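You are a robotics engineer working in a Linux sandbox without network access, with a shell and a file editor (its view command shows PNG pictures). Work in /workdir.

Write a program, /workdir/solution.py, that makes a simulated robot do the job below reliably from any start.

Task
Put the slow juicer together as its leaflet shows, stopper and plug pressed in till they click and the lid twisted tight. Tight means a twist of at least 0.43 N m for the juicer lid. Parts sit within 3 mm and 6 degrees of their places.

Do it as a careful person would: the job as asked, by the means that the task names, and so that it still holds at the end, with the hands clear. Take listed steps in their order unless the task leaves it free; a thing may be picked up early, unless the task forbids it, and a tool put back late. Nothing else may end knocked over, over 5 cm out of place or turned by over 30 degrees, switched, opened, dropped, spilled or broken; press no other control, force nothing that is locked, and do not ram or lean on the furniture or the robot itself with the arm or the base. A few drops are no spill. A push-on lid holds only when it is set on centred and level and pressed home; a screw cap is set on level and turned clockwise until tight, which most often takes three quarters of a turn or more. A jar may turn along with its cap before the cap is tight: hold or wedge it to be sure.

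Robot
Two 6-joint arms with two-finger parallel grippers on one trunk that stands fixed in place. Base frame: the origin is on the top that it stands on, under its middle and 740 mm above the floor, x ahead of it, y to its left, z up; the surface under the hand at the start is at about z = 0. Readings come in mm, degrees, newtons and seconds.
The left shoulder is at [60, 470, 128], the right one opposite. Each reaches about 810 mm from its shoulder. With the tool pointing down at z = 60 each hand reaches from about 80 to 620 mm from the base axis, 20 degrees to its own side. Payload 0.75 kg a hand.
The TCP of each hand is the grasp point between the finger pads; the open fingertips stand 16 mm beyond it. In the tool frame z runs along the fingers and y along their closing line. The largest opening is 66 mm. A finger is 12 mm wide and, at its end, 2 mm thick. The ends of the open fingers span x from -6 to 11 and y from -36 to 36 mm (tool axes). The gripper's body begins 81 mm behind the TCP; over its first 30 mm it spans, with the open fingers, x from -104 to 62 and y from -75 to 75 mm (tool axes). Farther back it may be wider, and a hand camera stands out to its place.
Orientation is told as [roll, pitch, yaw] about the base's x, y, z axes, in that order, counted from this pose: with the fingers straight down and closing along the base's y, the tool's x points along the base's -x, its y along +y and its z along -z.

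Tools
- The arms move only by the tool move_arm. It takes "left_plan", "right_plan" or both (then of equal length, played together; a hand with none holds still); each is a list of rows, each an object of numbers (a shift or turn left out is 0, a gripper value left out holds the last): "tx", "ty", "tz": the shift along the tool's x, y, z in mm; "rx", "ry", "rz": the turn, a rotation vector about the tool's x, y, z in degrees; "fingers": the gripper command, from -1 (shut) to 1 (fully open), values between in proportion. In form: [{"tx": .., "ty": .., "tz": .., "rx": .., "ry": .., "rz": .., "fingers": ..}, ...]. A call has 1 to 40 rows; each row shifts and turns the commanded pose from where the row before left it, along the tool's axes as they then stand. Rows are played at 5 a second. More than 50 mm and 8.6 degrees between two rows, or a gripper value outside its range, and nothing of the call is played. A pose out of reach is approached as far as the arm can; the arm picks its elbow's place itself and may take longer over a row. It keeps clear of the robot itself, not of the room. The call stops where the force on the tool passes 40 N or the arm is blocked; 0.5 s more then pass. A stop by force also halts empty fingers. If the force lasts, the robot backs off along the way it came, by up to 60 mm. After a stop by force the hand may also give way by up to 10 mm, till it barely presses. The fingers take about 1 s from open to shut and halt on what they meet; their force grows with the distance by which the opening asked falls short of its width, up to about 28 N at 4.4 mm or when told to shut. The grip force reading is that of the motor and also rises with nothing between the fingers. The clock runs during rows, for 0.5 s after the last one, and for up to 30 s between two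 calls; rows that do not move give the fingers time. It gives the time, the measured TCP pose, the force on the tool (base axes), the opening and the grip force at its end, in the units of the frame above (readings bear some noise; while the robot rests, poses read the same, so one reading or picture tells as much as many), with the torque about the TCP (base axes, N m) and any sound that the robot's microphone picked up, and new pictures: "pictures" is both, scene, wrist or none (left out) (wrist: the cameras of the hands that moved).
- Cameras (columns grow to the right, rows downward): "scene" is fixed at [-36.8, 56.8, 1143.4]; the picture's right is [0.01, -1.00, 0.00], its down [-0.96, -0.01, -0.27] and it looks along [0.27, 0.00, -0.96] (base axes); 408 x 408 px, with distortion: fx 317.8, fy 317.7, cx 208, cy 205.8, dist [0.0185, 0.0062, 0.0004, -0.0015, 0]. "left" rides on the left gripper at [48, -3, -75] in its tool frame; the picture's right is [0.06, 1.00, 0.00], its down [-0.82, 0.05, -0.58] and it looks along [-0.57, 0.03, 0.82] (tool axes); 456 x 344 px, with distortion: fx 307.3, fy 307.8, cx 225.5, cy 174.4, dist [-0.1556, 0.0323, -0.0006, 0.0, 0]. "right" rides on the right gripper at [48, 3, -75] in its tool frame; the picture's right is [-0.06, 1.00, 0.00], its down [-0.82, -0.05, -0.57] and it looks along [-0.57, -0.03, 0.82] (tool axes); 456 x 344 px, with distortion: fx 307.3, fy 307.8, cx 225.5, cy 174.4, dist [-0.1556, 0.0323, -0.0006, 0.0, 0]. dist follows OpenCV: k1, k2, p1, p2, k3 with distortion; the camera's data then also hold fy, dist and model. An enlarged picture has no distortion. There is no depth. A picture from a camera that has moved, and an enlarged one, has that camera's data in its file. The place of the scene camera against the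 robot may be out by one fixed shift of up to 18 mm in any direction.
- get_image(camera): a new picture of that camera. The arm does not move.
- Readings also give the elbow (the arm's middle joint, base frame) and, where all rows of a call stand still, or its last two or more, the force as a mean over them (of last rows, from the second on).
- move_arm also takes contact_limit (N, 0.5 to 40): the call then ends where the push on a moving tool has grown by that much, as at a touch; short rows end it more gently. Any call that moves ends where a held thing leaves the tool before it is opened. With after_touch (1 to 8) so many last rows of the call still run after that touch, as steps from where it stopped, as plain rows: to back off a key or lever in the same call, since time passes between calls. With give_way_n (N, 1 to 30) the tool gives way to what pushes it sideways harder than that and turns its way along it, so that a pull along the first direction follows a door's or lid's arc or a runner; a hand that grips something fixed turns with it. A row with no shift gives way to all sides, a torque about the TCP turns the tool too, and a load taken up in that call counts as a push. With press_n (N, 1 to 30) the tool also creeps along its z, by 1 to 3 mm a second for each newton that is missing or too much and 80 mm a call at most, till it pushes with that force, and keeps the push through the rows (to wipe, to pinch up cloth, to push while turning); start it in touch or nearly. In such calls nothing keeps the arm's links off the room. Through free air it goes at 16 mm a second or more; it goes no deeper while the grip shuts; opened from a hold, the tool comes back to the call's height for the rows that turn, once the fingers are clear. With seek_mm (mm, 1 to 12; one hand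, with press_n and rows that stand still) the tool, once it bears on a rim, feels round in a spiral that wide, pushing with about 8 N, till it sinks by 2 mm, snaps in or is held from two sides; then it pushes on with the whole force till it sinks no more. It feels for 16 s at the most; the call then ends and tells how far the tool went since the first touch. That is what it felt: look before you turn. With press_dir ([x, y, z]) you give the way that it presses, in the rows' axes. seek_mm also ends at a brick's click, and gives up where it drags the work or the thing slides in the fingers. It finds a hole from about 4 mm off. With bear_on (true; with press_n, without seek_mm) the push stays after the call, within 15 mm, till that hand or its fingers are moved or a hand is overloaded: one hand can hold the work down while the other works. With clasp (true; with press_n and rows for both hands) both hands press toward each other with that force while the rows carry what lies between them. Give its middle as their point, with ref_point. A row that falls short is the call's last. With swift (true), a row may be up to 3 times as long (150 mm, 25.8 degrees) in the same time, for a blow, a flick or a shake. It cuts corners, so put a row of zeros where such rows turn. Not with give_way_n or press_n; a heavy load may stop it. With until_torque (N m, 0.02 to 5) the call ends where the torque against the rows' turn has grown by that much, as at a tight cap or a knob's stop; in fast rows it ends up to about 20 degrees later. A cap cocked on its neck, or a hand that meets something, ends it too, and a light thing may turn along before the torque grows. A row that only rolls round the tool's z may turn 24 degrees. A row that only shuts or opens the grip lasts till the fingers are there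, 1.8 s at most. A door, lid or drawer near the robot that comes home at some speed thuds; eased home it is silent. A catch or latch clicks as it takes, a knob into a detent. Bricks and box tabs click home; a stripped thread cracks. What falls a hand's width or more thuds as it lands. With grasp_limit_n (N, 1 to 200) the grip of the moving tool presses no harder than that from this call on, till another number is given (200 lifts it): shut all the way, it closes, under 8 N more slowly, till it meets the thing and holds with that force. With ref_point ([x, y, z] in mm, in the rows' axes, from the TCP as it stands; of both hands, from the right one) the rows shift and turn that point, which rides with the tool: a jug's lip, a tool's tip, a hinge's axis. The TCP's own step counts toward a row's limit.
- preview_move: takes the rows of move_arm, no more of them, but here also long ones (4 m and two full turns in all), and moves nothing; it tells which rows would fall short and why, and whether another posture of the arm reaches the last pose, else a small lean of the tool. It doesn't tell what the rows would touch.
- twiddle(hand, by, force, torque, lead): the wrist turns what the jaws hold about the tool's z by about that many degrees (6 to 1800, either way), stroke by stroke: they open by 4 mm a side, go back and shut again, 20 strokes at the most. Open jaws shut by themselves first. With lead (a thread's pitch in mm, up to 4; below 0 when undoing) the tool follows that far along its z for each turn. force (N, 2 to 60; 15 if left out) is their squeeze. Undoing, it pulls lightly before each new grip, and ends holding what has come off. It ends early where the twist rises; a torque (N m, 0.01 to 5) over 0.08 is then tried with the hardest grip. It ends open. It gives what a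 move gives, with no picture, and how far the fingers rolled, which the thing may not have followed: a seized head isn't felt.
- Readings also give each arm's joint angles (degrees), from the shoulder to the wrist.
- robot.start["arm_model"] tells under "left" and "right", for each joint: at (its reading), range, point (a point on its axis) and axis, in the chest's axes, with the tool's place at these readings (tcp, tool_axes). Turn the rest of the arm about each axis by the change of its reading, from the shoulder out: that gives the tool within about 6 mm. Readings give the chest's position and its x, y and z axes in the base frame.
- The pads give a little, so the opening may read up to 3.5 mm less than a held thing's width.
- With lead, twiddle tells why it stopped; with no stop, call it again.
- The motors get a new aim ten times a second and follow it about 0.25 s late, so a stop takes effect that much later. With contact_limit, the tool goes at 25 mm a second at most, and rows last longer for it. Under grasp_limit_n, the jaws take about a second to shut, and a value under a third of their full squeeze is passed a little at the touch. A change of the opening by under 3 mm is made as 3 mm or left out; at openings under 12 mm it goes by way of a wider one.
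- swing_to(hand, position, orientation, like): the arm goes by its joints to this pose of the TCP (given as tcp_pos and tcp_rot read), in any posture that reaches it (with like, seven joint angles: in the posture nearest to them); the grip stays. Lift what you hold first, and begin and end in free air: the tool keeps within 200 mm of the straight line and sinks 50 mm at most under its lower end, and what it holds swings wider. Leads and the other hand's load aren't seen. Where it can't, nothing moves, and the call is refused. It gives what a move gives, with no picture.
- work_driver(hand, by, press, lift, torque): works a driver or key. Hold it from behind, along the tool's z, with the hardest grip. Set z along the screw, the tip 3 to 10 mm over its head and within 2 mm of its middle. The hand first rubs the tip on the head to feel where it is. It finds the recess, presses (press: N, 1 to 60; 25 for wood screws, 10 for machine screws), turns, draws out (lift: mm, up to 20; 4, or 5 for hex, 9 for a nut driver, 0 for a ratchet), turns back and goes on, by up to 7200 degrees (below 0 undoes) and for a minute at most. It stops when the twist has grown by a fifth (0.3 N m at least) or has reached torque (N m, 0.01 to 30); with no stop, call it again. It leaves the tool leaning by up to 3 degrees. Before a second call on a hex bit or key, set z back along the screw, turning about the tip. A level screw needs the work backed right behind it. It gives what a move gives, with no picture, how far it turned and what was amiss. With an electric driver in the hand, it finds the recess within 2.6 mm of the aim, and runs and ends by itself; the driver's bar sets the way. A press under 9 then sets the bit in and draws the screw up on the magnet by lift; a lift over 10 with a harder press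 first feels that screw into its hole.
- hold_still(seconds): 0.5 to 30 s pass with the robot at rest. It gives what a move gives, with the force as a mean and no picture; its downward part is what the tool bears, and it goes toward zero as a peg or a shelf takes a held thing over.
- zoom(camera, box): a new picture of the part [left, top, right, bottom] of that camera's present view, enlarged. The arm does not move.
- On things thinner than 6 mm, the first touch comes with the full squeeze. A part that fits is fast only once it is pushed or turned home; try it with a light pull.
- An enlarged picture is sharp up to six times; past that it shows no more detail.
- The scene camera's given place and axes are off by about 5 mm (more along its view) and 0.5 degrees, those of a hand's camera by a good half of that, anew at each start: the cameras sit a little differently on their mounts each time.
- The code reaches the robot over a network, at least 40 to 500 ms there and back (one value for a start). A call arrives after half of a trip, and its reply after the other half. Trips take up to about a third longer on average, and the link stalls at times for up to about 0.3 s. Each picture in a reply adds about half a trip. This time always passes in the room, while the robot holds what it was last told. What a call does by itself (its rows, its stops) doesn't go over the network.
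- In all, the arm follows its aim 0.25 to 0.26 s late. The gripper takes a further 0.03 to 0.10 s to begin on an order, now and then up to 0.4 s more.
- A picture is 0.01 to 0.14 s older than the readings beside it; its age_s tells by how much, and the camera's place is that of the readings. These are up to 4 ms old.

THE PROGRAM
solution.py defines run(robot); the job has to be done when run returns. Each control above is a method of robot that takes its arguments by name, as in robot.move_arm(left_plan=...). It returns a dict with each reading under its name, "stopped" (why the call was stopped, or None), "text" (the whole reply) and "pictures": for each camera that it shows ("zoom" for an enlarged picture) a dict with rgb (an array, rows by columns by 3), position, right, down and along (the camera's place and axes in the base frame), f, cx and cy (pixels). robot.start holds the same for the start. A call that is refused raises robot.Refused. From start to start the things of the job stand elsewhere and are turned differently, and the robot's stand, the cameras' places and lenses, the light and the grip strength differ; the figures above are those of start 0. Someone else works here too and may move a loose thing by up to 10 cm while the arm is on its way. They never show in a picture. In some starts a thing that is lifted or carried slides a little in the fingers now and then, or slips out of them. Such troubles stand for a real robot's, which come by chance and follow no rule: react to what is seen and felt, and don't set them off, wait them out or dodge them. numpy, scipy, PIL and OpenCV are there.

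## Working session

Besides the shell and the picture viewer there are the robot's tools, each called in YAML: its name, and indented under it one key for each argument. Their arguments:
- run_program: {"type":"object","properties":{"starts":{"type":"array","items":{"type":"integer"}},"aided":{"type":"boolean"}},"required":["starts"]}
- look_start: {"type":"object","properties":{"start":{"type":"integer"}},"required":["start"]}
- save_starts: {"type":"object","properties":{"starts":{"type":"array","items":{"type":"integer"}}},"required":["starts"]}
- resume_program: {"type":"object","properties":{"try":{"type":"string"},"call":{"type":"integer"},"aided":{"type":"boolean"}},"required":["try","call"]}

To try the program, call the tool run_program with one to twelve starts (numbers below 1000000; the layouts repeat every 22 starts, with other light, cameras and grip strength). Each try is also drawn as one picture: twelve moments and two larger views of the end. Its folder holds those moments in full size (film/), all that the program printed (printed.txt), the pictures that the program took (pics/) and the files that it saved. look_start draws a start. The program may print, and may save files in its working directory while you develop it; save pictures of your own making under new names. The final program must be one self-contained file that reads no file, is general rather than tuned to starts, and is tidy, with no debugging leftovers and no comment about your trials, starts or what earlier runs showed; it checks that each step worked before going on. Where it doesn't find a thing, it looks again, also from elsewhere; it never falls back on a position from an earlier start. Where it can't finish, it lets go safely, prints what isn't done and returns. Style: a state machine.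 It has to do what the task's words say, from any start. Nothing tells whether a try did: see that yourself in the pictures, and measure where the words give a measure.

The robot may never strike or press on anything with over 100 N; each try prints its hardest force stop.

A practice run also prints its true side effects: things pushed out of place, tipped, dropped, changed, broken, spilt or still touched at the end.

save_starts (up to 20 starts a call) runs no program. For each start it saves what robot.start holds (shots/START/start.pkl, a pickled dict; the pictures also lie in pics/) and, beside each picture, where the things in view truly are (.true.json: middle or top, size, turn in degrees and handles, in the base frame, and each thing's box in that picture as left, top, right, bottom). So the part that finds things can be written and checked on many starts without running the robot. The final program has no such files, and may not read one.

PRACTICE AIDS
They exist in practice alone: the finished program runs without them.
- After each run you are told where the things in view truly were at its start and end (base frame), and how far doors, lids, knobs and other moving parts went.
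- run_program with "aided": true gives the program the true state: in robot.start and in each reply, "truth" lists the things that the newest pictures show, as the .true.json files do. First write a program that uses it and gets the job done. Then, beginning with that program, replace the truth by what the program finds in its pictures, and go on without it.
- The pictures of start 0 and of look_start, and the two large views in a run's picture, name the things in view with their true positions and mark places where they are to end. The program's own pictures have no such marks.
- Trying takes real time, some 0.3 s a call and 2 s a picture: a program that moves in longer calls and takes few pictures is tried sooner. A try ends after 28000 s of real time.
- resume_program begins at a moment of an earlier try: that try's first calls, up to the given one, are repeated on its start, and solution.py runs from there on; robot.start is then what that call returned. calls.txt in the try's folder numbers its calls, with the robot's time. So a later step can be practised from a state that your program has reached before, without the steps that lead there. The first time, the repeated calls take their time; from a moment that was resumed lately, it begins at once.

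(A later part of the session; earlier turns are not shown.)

```bash
cd /workdir && ls && wc -l src/*.py main.py && cat build.sh
```

```text
__pycache__
brief.py
build.sh
cal1.py
cal2.py
cal3.py
dbg.py
dev.py
edge.py
edit.py
exp1.py
exp10.py
exp11.py
exp12.py
exp13.py
exp14.py
exp15.py
exp16.py
exp17.py
exp2.py
exp3.py
exp4.py
exp5.py
exp6.py
exp7.py
exp8.py
exp9.py
geo1.py
geo2.py
geo3.py
geo4.py
geo5.py
good
kin.py
lint.py
main.py
mont.py
pics
runs
shots
solution.py
src
start0
t_base.py
t_col.py
t_col2.py
t_det.py
t_det2.py
t_drum.py
t_hold.py
t_look.py
t_mos.py
t_plan.py
t_route.py
t_sock.py
t_top.py
tmp
    98 src/a_maths.py
   226 src/b_shapes.py
   218 src/c_vision.py
   249 src/d_arm.py
   153 src/e_room.py
   257 src/f_parts.py
   186 src/g_scene.py
   603 src/h_job.py
  1990 main.py
  3980 total
#!/bin/bash
cd /workdir; cat src/*.py > main.py
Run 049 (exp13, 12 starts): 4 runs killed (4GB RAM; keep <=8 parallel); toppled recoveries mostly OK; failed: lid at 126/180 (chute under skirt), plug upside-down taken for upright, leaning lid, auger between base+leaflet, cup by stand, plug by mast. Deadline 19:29
```

```bash
cd /workdir && cat src/c_vision.py
```

```text
# ---------------------------------------------------------------- pictures

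def camera_pose(shot):
    pose = shift(*shot["position"])
    left, _, right = np.linalg.svd(np.array([shot["right"], shot["down"], shot["along"]], float).T)
    pose[:3, :3] = left @ right
    return pose


class Picture:
    """A camera picture with the camera's pose, its edges by direction and its colours."""

    BINS = 12

    def __init__(self, shot, pose=None, blockers=()):
        self.rgb = shot["rgb"]
        self.pose = camera_pose(shot) if pose is None else pose
        self.focal = np.array([shot["f"], shot.get("fy") or shot["f"]], float)
        self.centre = np.array([shot["cx"], shot["cy"]], float)
        self.lens = shot.get("dist")
        self.size = np.array(self.rgb.shape[1::-1])
        self.blockers = list(blockers)
        self.hidden = np.zeros(self.rgb.shape[:2], np.uint8)
        self.plain = cv2.GaussianBlur(self.rgb.astype(np.float32) / 255, (0, 0), 0.9)
        self.linear = cv2.GaussianBlur((self.rgb.astype(np.float32) / 255) ** 2, (0, 0), 0.8)
        self.edge_distance = self.find_edges()

    def find_edges(self):
        """For each direction, how far every pixel is from an edge that runs this way."""
        soft = cv2.GaussianBlur(np.sqrt(self.plain + 0.03), (0, 0), 0.7)
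        dx, dy = cv2.Sobel(soft, -1, 1, 0), cv2.Sobel(soft, -1, 0, 1)
        xx, xy, yy = (dx * dx).sum(2), (dx * dy).sum(2), (dy * dy).sum(2)
        angle = 0.5 * np.arctan2(2 * xy, xx - yy)
        size = 1000 * np.sqrt((xx + yy + np.hypot(xx - yy, 2 * xy)) / 2)
        floor = float(np.clip(1.8 * np.median(size), 35, 70))
        edges = cv2.Canny((size * np.cos(angle)).astype(np.int16), (size * np.sin(angle)).astype(np.int16),
                          floor, 1.7 * floor, L2gradient=True) > 0
        maps = []
        for k in range(self.BINS):
            along = np.abs((angle / np.pi * self.BINS - k + self.BINS / 2) % self.BINS - self.BINS / 2) < 1.1
            maps.append(cv2.distanceTransform((~(edges & along)).astype(np.uint8), cv2.DIST_L2, 3))
        return np.minimum(np.array(maps), 60).astype(np.float16)

    def project(self, points):
        local = (np.asarray(points, float) - self.pose[:3, 3]) @ self.pose[:3, :3]
        flat = np.clip(local[..., :2] / np.maximum(local[..., 2:], 1e-3), -12, 12)
        if self.lens is not None:
            (k1, k2, p1, p2, k3), flat = self.lens, np.clip(flat, -1.6, 1.6)
            x, y, rr = flat[..., 0], flat[..., 1], (flat ** 2).sum(-1)
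            gain = 1 + rr * (k1 + rr * (k2 + rr * k3))
            flat = np.stack([x * gain + 2 * p1 * x * y + p2 * (rr + 2 * x * x),
                             y * gain + 2 * p2 * x * y + p1 * (rr + 2 * y * y)], -1)
        return flat * self.focal + self.centre

    def normals(self, points, tangents):
        along = unit(self.project(points + 0.1 * tangents) - self.project(points))
        return np.c_[along[:, 1], -along[:, 0]]

    def scale(self, point):
        """Pixels per mm at this point."""
        return self.focal[0] / max(norm(point - self.pose[:3, 3]), 1.0)

    def hide(self, corners):
        """Leaves out what lies behind the body with these corners."""
        cv2.fillConvexPoly(self.hidden, cv2.convexHull(self.project(corners).astype(np.int32)), 1)

    def holds(self, points, margin=4):
        pixels = self.project(points)
        return ((pixels > margin) & (pixels < self.size - 1 - margin)).all(-1) & (self.hidden[self.index(pixels)] == 0)

    def sees(self, points, blockers):
        """Which points lie in the picture with nothing known between them and the camera."""
        seen = self.holds(points)
        rays = self.pose[:3, 3] - points
        length, rays = norm(rays), unit(rays)
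        for shape, pose in [*blockers, *self.blockers]:
            middle = apply(pose, (0, 0, shape.height / 2)) - points
            nearest = (middle * rays).sum(1)
            near = seen & (norm(middle - nearest[:, None] * rays) < shape.bound) & (nearest > -shape.bound)
            if near.any():
                steps = np.maximum(nearest[near] - shape.bound, 0.8)[:, None] + np.arange(0, 2 * shape.bound, 1.5)
                back = np.linalg.inv(pose)
                path = apply(back, points[near])[:, None] + steps[..., None] * (rays[near] @ back[:3, :3].T)[:, None]
                seen[near] = ~(shape.blocks(path) & (steps < length[near, None] - 15)).any(1)
        return seen

    def index(self, pixels):
        column, row = np.moveaxis(np.clip(pixels + 0.5, 0, self.size - 1).astype(np.int32), -1, 0)
        return row, column

    def nearness(self, pixels, normals, tolerance):
        """From 1 on an edge of the right direction down to 0 far from any."""
        bins = np.round(np.arctan2(normals[:, 1], normals[:, 0]) / np.pi * self.BINS).astype(int) % self.BINS
        distance = self.edge_distance[(bins, *self.index(pixels))].astype(np.float32)
        return 1 / (1 + (distance / tolerance) ** 2)

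    def edge_offsets(self, pixels, normals, reach):
        """The way along each normal to the best edge within reach, and whether there is one."""
        steps = np.arange(-reach - 1, reach + 1.01, 0.5)
        spots = (pixels[:, None] + steps[:, None] * normals[:, None]).astype(np.float32)
        profile = cv2.remap(self.linear, spots, None, cv2.INTER_LINEAR, borderMode=cv2.BORDER_REPLICATE)
        slope, steps = norm(profile[:, 2:] - profile[:, :-2]), steps[1:-1]
        contrast = slope / (profile[:, 1:-1].mean(2) + 0.01) ** 0.75
        peaks = np.zeros_like(slope)
        peaks[:, 1:-1] = contrast[:, 1:-1] * ((slope[:, 1:-1] >= slope[:, 2:]) & (slope[:, 1:-1] > slope[:, :-2]))
        best = np.clip(np.argmax(np.sqrt(peaks) * np.exp(-(steps / reach) ** 2), 1), 1, len(steps) - 2)
        each = np.arange(len(pixels))
        before, top, after = (slope[each, best + k] for k in (-1, 0, 1))
        fine = np.clip(0.25 * (before - after) / (before - 2 * top + after - 1e-9), -0.25, 0.25)
        return steps[best] + fine, peaks[each, best] > 0.035


@dataclass
class Fit:
    pose: np.ndarray
    support: float = 0.0
    seen: float = 0.0
    merit: float = -1.0
    information: np.ndarray = None


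def moved(pose, frame, step):
    return frame @ screw(step) @ inverse(frame) @ pose


def pixel_rates(picture, points, frame):
    """Pixels of the points, and how they change with each shift and turn in this frame."""
    pixels = picture.project(points)
    moves = [np.broadcast_to(frame[:3, k], points.shape) for k in range(3)]
    moves += [np.radians(np.cross(frame[:3, k], points - frame[:3, 3])) for k in range(3)]
    return pixels, np.array([(picture.project(points + 0.01 * move) - pixels) / 0.01 for move in moves])


def outline(picture, shape, pose, blockers):
    """The shape's edge points and tangents that show in the picture, in the shape's frame."""
    points, tangents = shape.edges(apply(np.linalg.inv(pose), picture.pose[:3, 3]))
    seen = picture.sees(apply(pose, points), [(shape, pose), *blockers])
    return points[seen], tangents[seen]


def refine(pictures, shape, guess, frame, spread, step, blockers):
    """Least squares on the nearest edges, starting from a step away from the guess."""
    loose = 1 / np.maximum(spread, 1e-3) ** 2
    step = step.copy()
    for reach in (3.5, 2.5, 2, 1.5, 1.5):
        pose = moved(guess, frame, step)
        if reach > 2:
            outlines = [outline(picture, shape, pose, blockers) for picture in pictures]
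        information, pull, hits = np.zeros((6, 6)), np.zeros(6), []
        for picture, (points, tangents) in zip(pictures, outlines):
            if len(points) < 8:
                continue
            points = apply(pose, points)
            normals = picture.normals(points, tangents @ pose[:3, :3].T)
            pixels, rates = pixel_rates(picture, points, frame @ shift(*step[:3]))
            offsets, found = picture.edge_offsets(pixels, normals, reach)
            rates = (rates * normals).sum(2)
            noise = math.hypot(0.3, 0.12 * picture.scale(points.mean(0)))
            weight = found / (1 + (offsets / max(noise, reach / 3.5)) ** 2) / noise ** 2 / 4
            information += (rates * weight) @ rates.T
            pull += (rates * weight) @ offsets
            hits.append(picture.nearness(pixels, normals, 1.0 + noise))
        if not hits:
            return Fit(guess)
        step += np.linalg.solve(information + np.diag(loose), pull - loose * step)
    hits = np.concatenate(hits)
    merit = hits.mean() * len(hits) / (len(hits) + 15) - 0.004 * (loose * step ** 2).sum()
    return Fit(moved(guess, frame, step), float(np.mean(hits > 0.5)), len(hits) / len(shape.points), merit, information)


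def fit(pictures, shape, guess, spread, frame=None, blockers=(), tries=3):
    """The pose near the guess that best explains the pictures' edges.

    spread is the guess's uncertainty: three shifts and three turns in frame (the guess's own if left out).
    """
    frame = guess if frame is None else frame
    spread = np.array(spread, float)
    random = np.random.default_rng(0)
    views = []
    for picture in pictures:
        points, tangents = outline(picture, shape, guess, blockers)
        if len(points) >= 8:
            every = 1 + len(points) // 130
            points = apply(guess, points[::every])
            views.append((picture, picture.normals(points, tangents[::every] @ guess[:3, :3].T),
                          *pixel_rates(picture, points, frame)))
    if not views:
        return Fit(guess)
    across = np.concatenate([(rates * normals).sum(2) for _, normals, _, rates in views], 1)
    metric = across @ across.T / across.shape[1]

    def scores(steps, tolerance):
        near = [picture.nearness(pixels + np.tensordot(steps, rates, 1), normals, tolerance)
                for picture, normals, pixels, rates in views]
        return np.concatenate(near, 1).mean(1) - 0.004 * ((steps / np.maximum(spread, 1e-3)) ** 2).sum(1)

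    def apart(steps, step):
        return np.sqrt((((steps - step) @ metric) * (steps - step)).sum(-1))

    width = math.sqrt(np.diag(metric) @ spread ** 2)
    steps = random.normal(size=(6000, 6)) * spread * 1.2
    steps[0] = 0
    tolerance = max(1.5, width / 7)
    while True:
        ranked, leaders = steps[np.argsort(-scores(steps, tolerance))[:600]], []
        while len(ranked) and len(leaders) < (12 if tolerance > 1.5 else tries):
            leaders.append(ranked[0])
            ranked = ranked[apart(ranked, ranked[0]) > 1.2 * tolerance]
        if tolerance <= 1.5:
            break
        scatter = np.linalg.inv(metric / (0.8 * tolerance) ** 2 + np.diag(2 / np.maximum(spread, 1e-4) ** 2))
        jitter = random.normal(size=(200, 6)) @ np.linalg.cholesky(scatter).T
        steps = (np.array(leaders)[:, None] + jitter).reshape(-1, 6)
        tolerance = max(1.5, tolerance * 0.6)
    return max((refine(pictures, shape, guess, frame, spread, step, blockers) for step in leaders),
               key=lambda found: found.merit)
```

```bash
cd /workdir && cat src/a_maths.py src/b_shapes.py
```

```text
"""Assembles the slow juicer in the order of its leaflet.

The scene camera finds the parts, the hand cameras calibrate both arms on the
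juicer's base, and a state machine then picks, seats and checks one part after
the other. Lengths are in mm and angles in degrees; a pose is a 4x4 matrix.
"""
import contextlib
import itertools
import math
from dataclasses import dataclass, replace

import cv2
import numpy as np
from scipy.optimize import least_squares
from scipy.spatial import Delaunay
from scipy.spatial.transform import Rotation

# ---------------------------------------------------------------- poses

UP = np.array([0.0, 0.0, 1.0])
TOOL_DOWN = np.diag([-1.0, 1.0, -1.0, 1.0])


def shift(x=0.0, y=0.0, z=0.0):
    pose = np.eye(4)
    pose[:3, 3] = x, y, z
    return pose


def spin(axis, angle):
    """A turn about the x, y or z axis (0, 1 or 2)."""
    c, s = math.cos(math.radians(angle)), math.sin(math.radians(angle))
    i, j = (axis + 1) % 3, (axis + 2) % 3
    pose = np.eye(4)
    pose[i, i], pose[i, j], pose[j, i], pose[j, j] = c, -s, s, c
    return pose


def screw(step):
    """The pose of a shift (first three values) and a rotation vector (last three)."""
    pose = shift(*step[:3])
    pose[:3, :3] = cv2.Rodrigues(np.radians(np.asarray(step[3:], float)))[0]
    return pose


def unscrew(pose):
    return np.r_[pose[:3, 3], Rotation.from_matrix(pose[:3, :3]).as_rotvec(degrees=True)]


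def inverse(pose):
    back = np.eye(4)
    back[:3, :3] = pose[:3, :3].T
    back[:3, 3] = -back[:3, :3] @ pose[:3, 3]
    return back


def apply(pose, points):
    return np.asarray(points, float) @ pose[:3, :3].T + pose[:3, 3]


def by_score(entry):
    return entry[0]


def norm(vectors):
    return np.linalg.norm(vectors, axis=-1)


def unit(vectors):
    return vectors / (norm(vectors)[..., None] + 1e-12)


def bearing(vector):
    return math.degrees(math.atan2(vector[1], vector[0]))


def tilt(pose):
    return math.degrees(math.acos(min(1.0, max(-1.0, pose[2, 2]))))


def standing(x, y, z=0.0, yaw=0.0):
    return shift(x, y, z) @ spin(2, yaw)


def levelled(pose):
    """The pose after the least turn that makes its z axis upright."""
    axis = np.cross(pose[:3, 2], UP)
    level = screw(np.r_[0, 0, 0, unit(axis) * tilt(pose)]) @ pose
    level[:3, 3] = pose[:3, 3]
    return level


def between(first, last, share):
    pose = first @ screw(np.r_[0, 0, 0, unscrew(inverse(first) @ last)[3:] * share])
    pose[:3, 3] = first[:3, 3] + share * (last[:3, 3] - first[:3, 3])
    return pose


# ---------------------------------------------------------------- shapes

def circle(radius, z, x=0.0, angles=None):
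    """Points and tangents of a level circle."""
    if angles is None:
        angles = np.linspace(0, 360, int(np.clip(radius * 3.2, 40, 110)), endpoint=False)
    c, s = np.cos(np.radians(angles)), np.sin(np.radians(angles))
    return np.c_[x + radius * c, radius * s, z + 0 * c], np.c_[-s, c, 0 * c]


def line(first, last):
    """Points and tangents of a straight edge."""
    first, last = np.array(first, float), np.array(last, float)
    count = max(3, int(norm(last - first) / 3))
    points = first + np.linspace(0.1, 0.9, count)[:, None] * (last - first)
    return points, np.tile(unit(last - first), (count, 1))


class Shape:
    """A turned part: its sections in (radius, height) and the edges that show in a picture."""

    GRID = 0.25

    def __init__(self, sections, rims, curves=(), clear=False, ribs=()):
        self.corners = np.array([*itertools.chain(*sections), *ribs], np.float32)
        self.radius, self.height = self.corners.max(axis=0).tolist()
        self.bound = math.hypot(self.radius, self.height / 2)
        self.clear, self.keyed = clear, bool(curves)
        body = np.zeros((int(self.height / self.GRID) + 5, int(self.radius / self.GRID) + 5), np.uint8)
        for section in sections:
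            cv2.fillPoly(body, [np.round(np.array(section) / self.GRID + [0, 2]).astype(np.int32)], 1)
        self.body = cv2.erode(body, np.ones((3, 3))) > 0
        self.distance = cv2.distanceTransform(1 - np.pad(body, (0, 160)), cv2.DIST_L2, 5) * self.GRID
        edges = [circle(*rim) for rim in rims] + list(curves)
        self.points, self.tangents = (np.concatenate(column) for column in zip(*edges))
        self.skin = self.spread_over_faces(sections)
        self.sides = [(a, b) for section in sections for a, b in zip(section, section[1:]) if b[1] - a[1] > 8]

    def edges(self, eye):
        """Points and tangents of the rims, and of the outline that the sides have for an eye in the part's frame."""
        edges, towards = [(self.points, self.tangents)], math.atan2(eye[1], eye[0])
        for (r0, z0), (r1, z1) in self.sides:
            cosine = (r0 + (r1 - r0) * (eye[2] - z0) / (z1 - z0)) / (math.hypot(*eye[:2]) + 1e-6)
            for angle in towards + np.arccos([cosine] * 2) * (1, -1) if abs(cosine) < 0.9 else ():
                c, s = math.cos(angle), math.sin(angle)
                edges.append(line((r0 * c, r0 * s, z0), (r1 * c, r1 * s, z1)))
        return (np.concatenate(column) for column in zip(*edges))

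    def rests(self):
        """The poses in which the part can stay on a table: upright first, then on its side or upside down."""
        rows, columns = np.nonzero(self.body)
        middle = np.array([0, np.average(rows - 2, weights=columns) * self.GRID])
        hull = cv2.convexHull(np.r_[self.corners, self.corners * np.float32((-1, 1))])[:, 0].astype(float)
        poses = [np.eye(4)]
        for first, last in zip(hull, np.roll(hull, -1, 0)):
            along = unit(last - first)
            outward = np.array([along[1], -along[0]])
            if (not self.keyed and outward[0] >= 0 and outward[1] > -0.99 and norm(last - first) > 6
                    and (middle - first) @ along > -2 and (last - middle) @ along > -2):
                poses.append(shift(0, 0, outward @ first) @ spin(1, 90 + bearing(outward)))
        return poses

    @staticmethod
    def spread_over_faces(sections, count=160):
        """Points spread evenly over the surface, where its colour is read."""
        spots = np.concatenate([np.linspace(a, b, 2 + int(2 * math.dist(a, b)))[1:-1]
                                for section in sections
                                for a, b in zip(section, section[1:] + section[:1])])
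        area = np.cumsum(spots[:, 0])
        radius, z = spots[np.searchsorted(area, (np.arange(count) + 0.5) / count * area[-1])].T
        angle = 2.39996 * np.arange(count)
        return np.c_[radius * np.cos(angle), radius * np.sin(angle), z]

    def look_up(self, table, points):
        rows, columns = table.shape
        row = np.clip(points[..., 2] / self.GRID + 2.5, 0, rows - 1).astype(int)
        radius = np.hypot(points[..., 0], points[..., 1])
        return table[row, np.minimum(radius / self.GRID + 0.5, columns - 1).astype(int)]

    def blocks(self, points):
        """Which of these points, in the part's frame, stop a line of sight."""
        return self.look_up(self.body, points) & (not self.clear)

    def gap(self, points, hollow=False):
        """How far these points are from the part's envelope or, where they may enter it, from its walls."""
        gap = cylinder_gap(points, self.radius, 0, self.height)
        return np.maximum(gap, self.look_up(self.distance, points)) if hollow else gap


def cylinder_gap(points, radius, bottom, top):
    side = np.hypot(points[..., 0], points[..., 1]) - radius
    end = np.maximum(points[..., 2] - top, bottom - points[..., 2])
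    return np.hypot(np.maximum(side, 0), np.maximum(end, 0)) + np.minimum(np.maximum(side, end), 0)


def box_gap(points, low, high):
    out = np.maximum(np.array(low, float) - points, points - np.array(high, float))
    return norm(np.maximum(out, 0)) + np.minimum(out.max(axis=-1), 0)


class Base(Shape):
    """The motor base. Its x axis points to the pulp side."""

    TRAY, DECK, ARCS, SHAFT, RING_X = 12.0, 105.0, 113.7, 138.0, 132.0
    OVAL = np.array([86.5, 66.7])

    def __init__(self):
        arc = np.r_[np.arange(21, 165, 3.0), np.arange(198, 340, 3.0)]
        curves = [circle(r, z, 0, arc) for r in (58.7, 64) for z in (self.DECK - 0.3, self.ARCS)]
        for x in (-self.RING_X, self.RING_X):
            curves += [circle(r, z, x, np.arange(0, 360, 5.0)) for r, z in ((39.1, 16.2), (36.5, 16.2), (36.5, 12.4))]
        points, tangents = circle(1, self.TRAY, 0, np.arange(0, 360, 4.0))
        curves.append((points * [*self.OVAL, 1], unit(tangents * [*self.OVAL, 1])))
        super().__init__([[(58.7, 104), (64, 104), (64, self.ARCS), (58.7, self.ARCS)]], (), curves)
        self.skin = np.concatenate([circle(r, self.DECK + 0.5, 0, np.arange(0, 360, 30.0))[0] for r in (25, 45)])
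        self.radius, self.height, self.bound, self.sides = 180.0, self.SHAFT, 195.0, []

    def blocks(self, points):
        z = points[..., 2]
        motor = (norm(points[..., :2] / (self.OVAL - 0.3)) < 1) & (z < self.DECK - 0.8) & (z > self.TRAY)
        radius = np.hypot(np.abs(points[..., 0]) - self.RING_X, points[..., 1])
        rings = (np.abs(radius - 37.8) < 1.1) & (z < 16) & (z > self.TRAY)
        shaft = (norm(points[..., :2]) < 6) & (z < self.SHAFT) & (z > self.TRAY)
        return motor | rings | shaft | (self.look_up(self.body, points) & (np.abs(points[..., 1]) > 15))

    def gap(self, points, hollow=False):
        core = points.copy()
        core[..., 0] -= np.clip(core[..., 0], -20, 20)
        return np.minimum.reduce([cylinder_gap(core, 67, 0, self.DECK - 3),
                                  np.maximum(cylinder_gap(points, 64, 0, self.ARCS), 58 - norm(points[..., :2])),
                                  cylinder_gap(points, 7, 0, self.SHAFT),
                                  box_gap(points, (-180, -72, 0), (180, 72, 14))])


class Drum(Shape):
    """The clear drum with its two black spouts. Its x axis points to the pulp side."""

    JUICE_X, PULP_X, SOCKET, FLOOR = -78.0, 80.0, 22.5, 5.0

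    def __init__(self, rims):
        curves = [circle(r, self.SOCKET, x) for x, radii in ((self.JUICE_X, (7.6, 11.3)), (self.PULP_X, (11.3, 15.0)))
                  for r in radii]
        self.spouts = (((-118, -11.5, 0), (-58, 11.5, 14)), ((58, -17.2, 0), (118, 17.2, 14)))
        for side, half in ((-1, 11.5), (1, 17.2)):
            for z in (1.5, 12.5):
                curves += [line((side * 92, y, z), (side * 116, y, z)) for y in (-half, half)]
                curves.append(line((side * 118, 2 - half, z), (side * 118, half - 2, z)))
        super().__init__([[(7.5, 0), (58, 0), (58, 50), (54.2, 50), (54.2, 5), (7.5, 5)]], rims, curves, clear=True)
        self.bound = 122.0
        if not rims:
            self.skin = np.array([(side * x, y, 14.2) for side in (-1, 1) for x in range(66, 116, 6) for y in (-7, 0, 7)])

    def blocks(self, points):
        return np.minimum(*(box_gap(points, *spout) for spout in self.spouts)) < -0.6

    def gap(self, points, hollow=False):
        wall = super().gap(points)
        if hollow:
            wall = np.maximum(wall, 54.2 - norm(points[..., :2]))
        return np.minimum.reduce([wall] + [box_gap(points, *spout) for spout in self.spouts])


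def bung(head, stem):
    return Shape([[(0, 0), (stem, 0), (stem, 9), (head, 9), (head, 20), (head - 2, 22), (0, 22)]],
                 [(head - 2, 22), (head, 20), (head, 9), (stem, 0)])


CUP = Shape([[(0, 0), (33, 0), (36, 70), (32.9, 70), (30.3, 3), (0, 3)]],
            [(36, 70), (32.9, 70), (33, 0), (30.3, 3)])
SHAPES = {
    "base": Base(),
    "pulp cup": CUP,
    "juice cup": CUP,
    "sieve": Shape([[(0, 0), (24.8, 0), (31.4, 14), (37, 14), (37, 24), (30.25, 24), (27.25, 21),
                     (27.25, 13.5), (23, 4), (0, 4)]],
                   [(37, 24), (37, 14), (27.25, 21), (27.25, 13.5), (23, 4), (24.8, 0)]),
    "drum": Drum([(58, 50), (54.2, 50), (58, 0), (54.2, 5), (7.5, 5)]),
    "spouts": Drum([]),
    "stopper": bung(10, 6.8),
    "plug": bung(14, 10.8),
    "seal": Shape([[(6.3, 0), (12, 0), (12, 6.5), (10.5, 9), (6.3, 9)]],
                  [(10.5, 9), (6.3, 9), (12, 6.5), (12, 0), (6.3, 0)]),
    "cage": Shape([[(43, 0), (52.5, 0), (52.5, 8), (43, 8)], [(43, 45.5), (47.5, 45.5), (47.5, 55), (43, 55)]],
                  [(47.5, 55), (43, 55), (47.5, 45.5), (43, 45.5), (52.5, 8), (43, 8), (52.5, 0), (43, 0)]),
    "strainer": Shape([[(12.6, 0), (28.8, 0), (28.8, 5), (27.6, 5), (38.5, 55), (41.5, 55), (41.5, 65), (37, 65),
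                        (37, 55), (26, 5), (12.6, 5)]],
                      [(41.5, 65), (37, 65), (41.5, 55), (37, 55), (28.8, 0), (12.6, 5)]),
    "auger": Shape([[(0, 0), (19, 0), (24, 46), (6.75, 56), (6.75, 69), (0, 69)]],
                   [(6.75, 68), (6.75, 56), (24, 46), (19, 0), (6, 0)], ribs=[(29.7, 46)]),
    "lid": Shape([[(58.7, 0), (63.5, 0), (63.5, 10), (62.5, 10), (62.5, 36), (21.7, 36), (21.7, 91.5), (18, 91.5),
                   (18, 31.5), (54, 31.5), (54, 10), (58.7, 10)]],
                 [(62.6, 36), (62.6, 10), (63.4, 0), (21.7, 91.2), (18, 91.2), (21.7, 36), (18, 36)], clear=True),
    "hopper": Shape([[(22.5, 0), (26, 0), (26, 12), (48, 24), (48, 35), (43.5, 35), (43.5, 25), (17.7, 15),
                      (17.7, 12), (22.5, 12)]],
                    [(48, 35), (43.5, 35), (48, 24), (43.5, 25), (17.7, 15)]),
    "pusher": Shape([[(0, 0), (16.8, 0), (16.8, 46), (22, 46), (22, 50), (12, 50), (12.3, 77), (10, 80), (0, 80)]],
                    [(10, 80), (12.3, 77), (22, 50), (12, 50), (16.8, 0)]),
}
# Logarithms of red over green, of blue over green, and of the lightness over the table's.
COLOURS = {
    "base": (0.04, -0.04, 0.70), "pulp cup": (0.04, -0.02, -0.44), "juice cup": (-0.44, -0.89, -0.49),
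    "sieve": (0.03, -0.04, 0.39), "drum": (0.08, -0.09, 0.02), "stopper": (1.15, -0.12, -0.37),
    "plug": (0.21, -1.18, 0.09), "seal": (0.62, -0.78, -0.26), "cage": (-0.76, -0.09, -0.20),
    "strainer": (0.08, -0.07, -1.02), "auger": (0.48, -0.42, -0.47), "lid": (0.01, -0.06, 0.11),
    "hopper": (0.06, -0.07, 0.56), "pusher": (0.24, -0.11, -0.76), "leaflet": (0.08, -0.08, 0.35),
    "spouts": (0.01, 0.05, -0.75),
}


class Fingers:
    """Both fingers in the tool frame, a little enlarged, as they hide things from the hand's camera."""

    height, bound = 0.0, 95.0

    def __init__(self, opening):
        self.half = opening / 2

    def blocks(self, points):
        depth = 16 - points[..., 2]
        out = np.abs(points[..., 1]) - self.half
        thick = np.interp(depth, (0, 16, 31, 43, 56), (1.5, 8, 17, 22, 26))
        wide = np.interp(depth, (0, 45, 58), (6, 20, 28))
        return ((depth > -2) & (depth < 75) & (out > 0.1 * depth - 2.5) & (out < thick + 3)
                & (np.abs(points[..., 0] - 2.5) < wide + 2))
```

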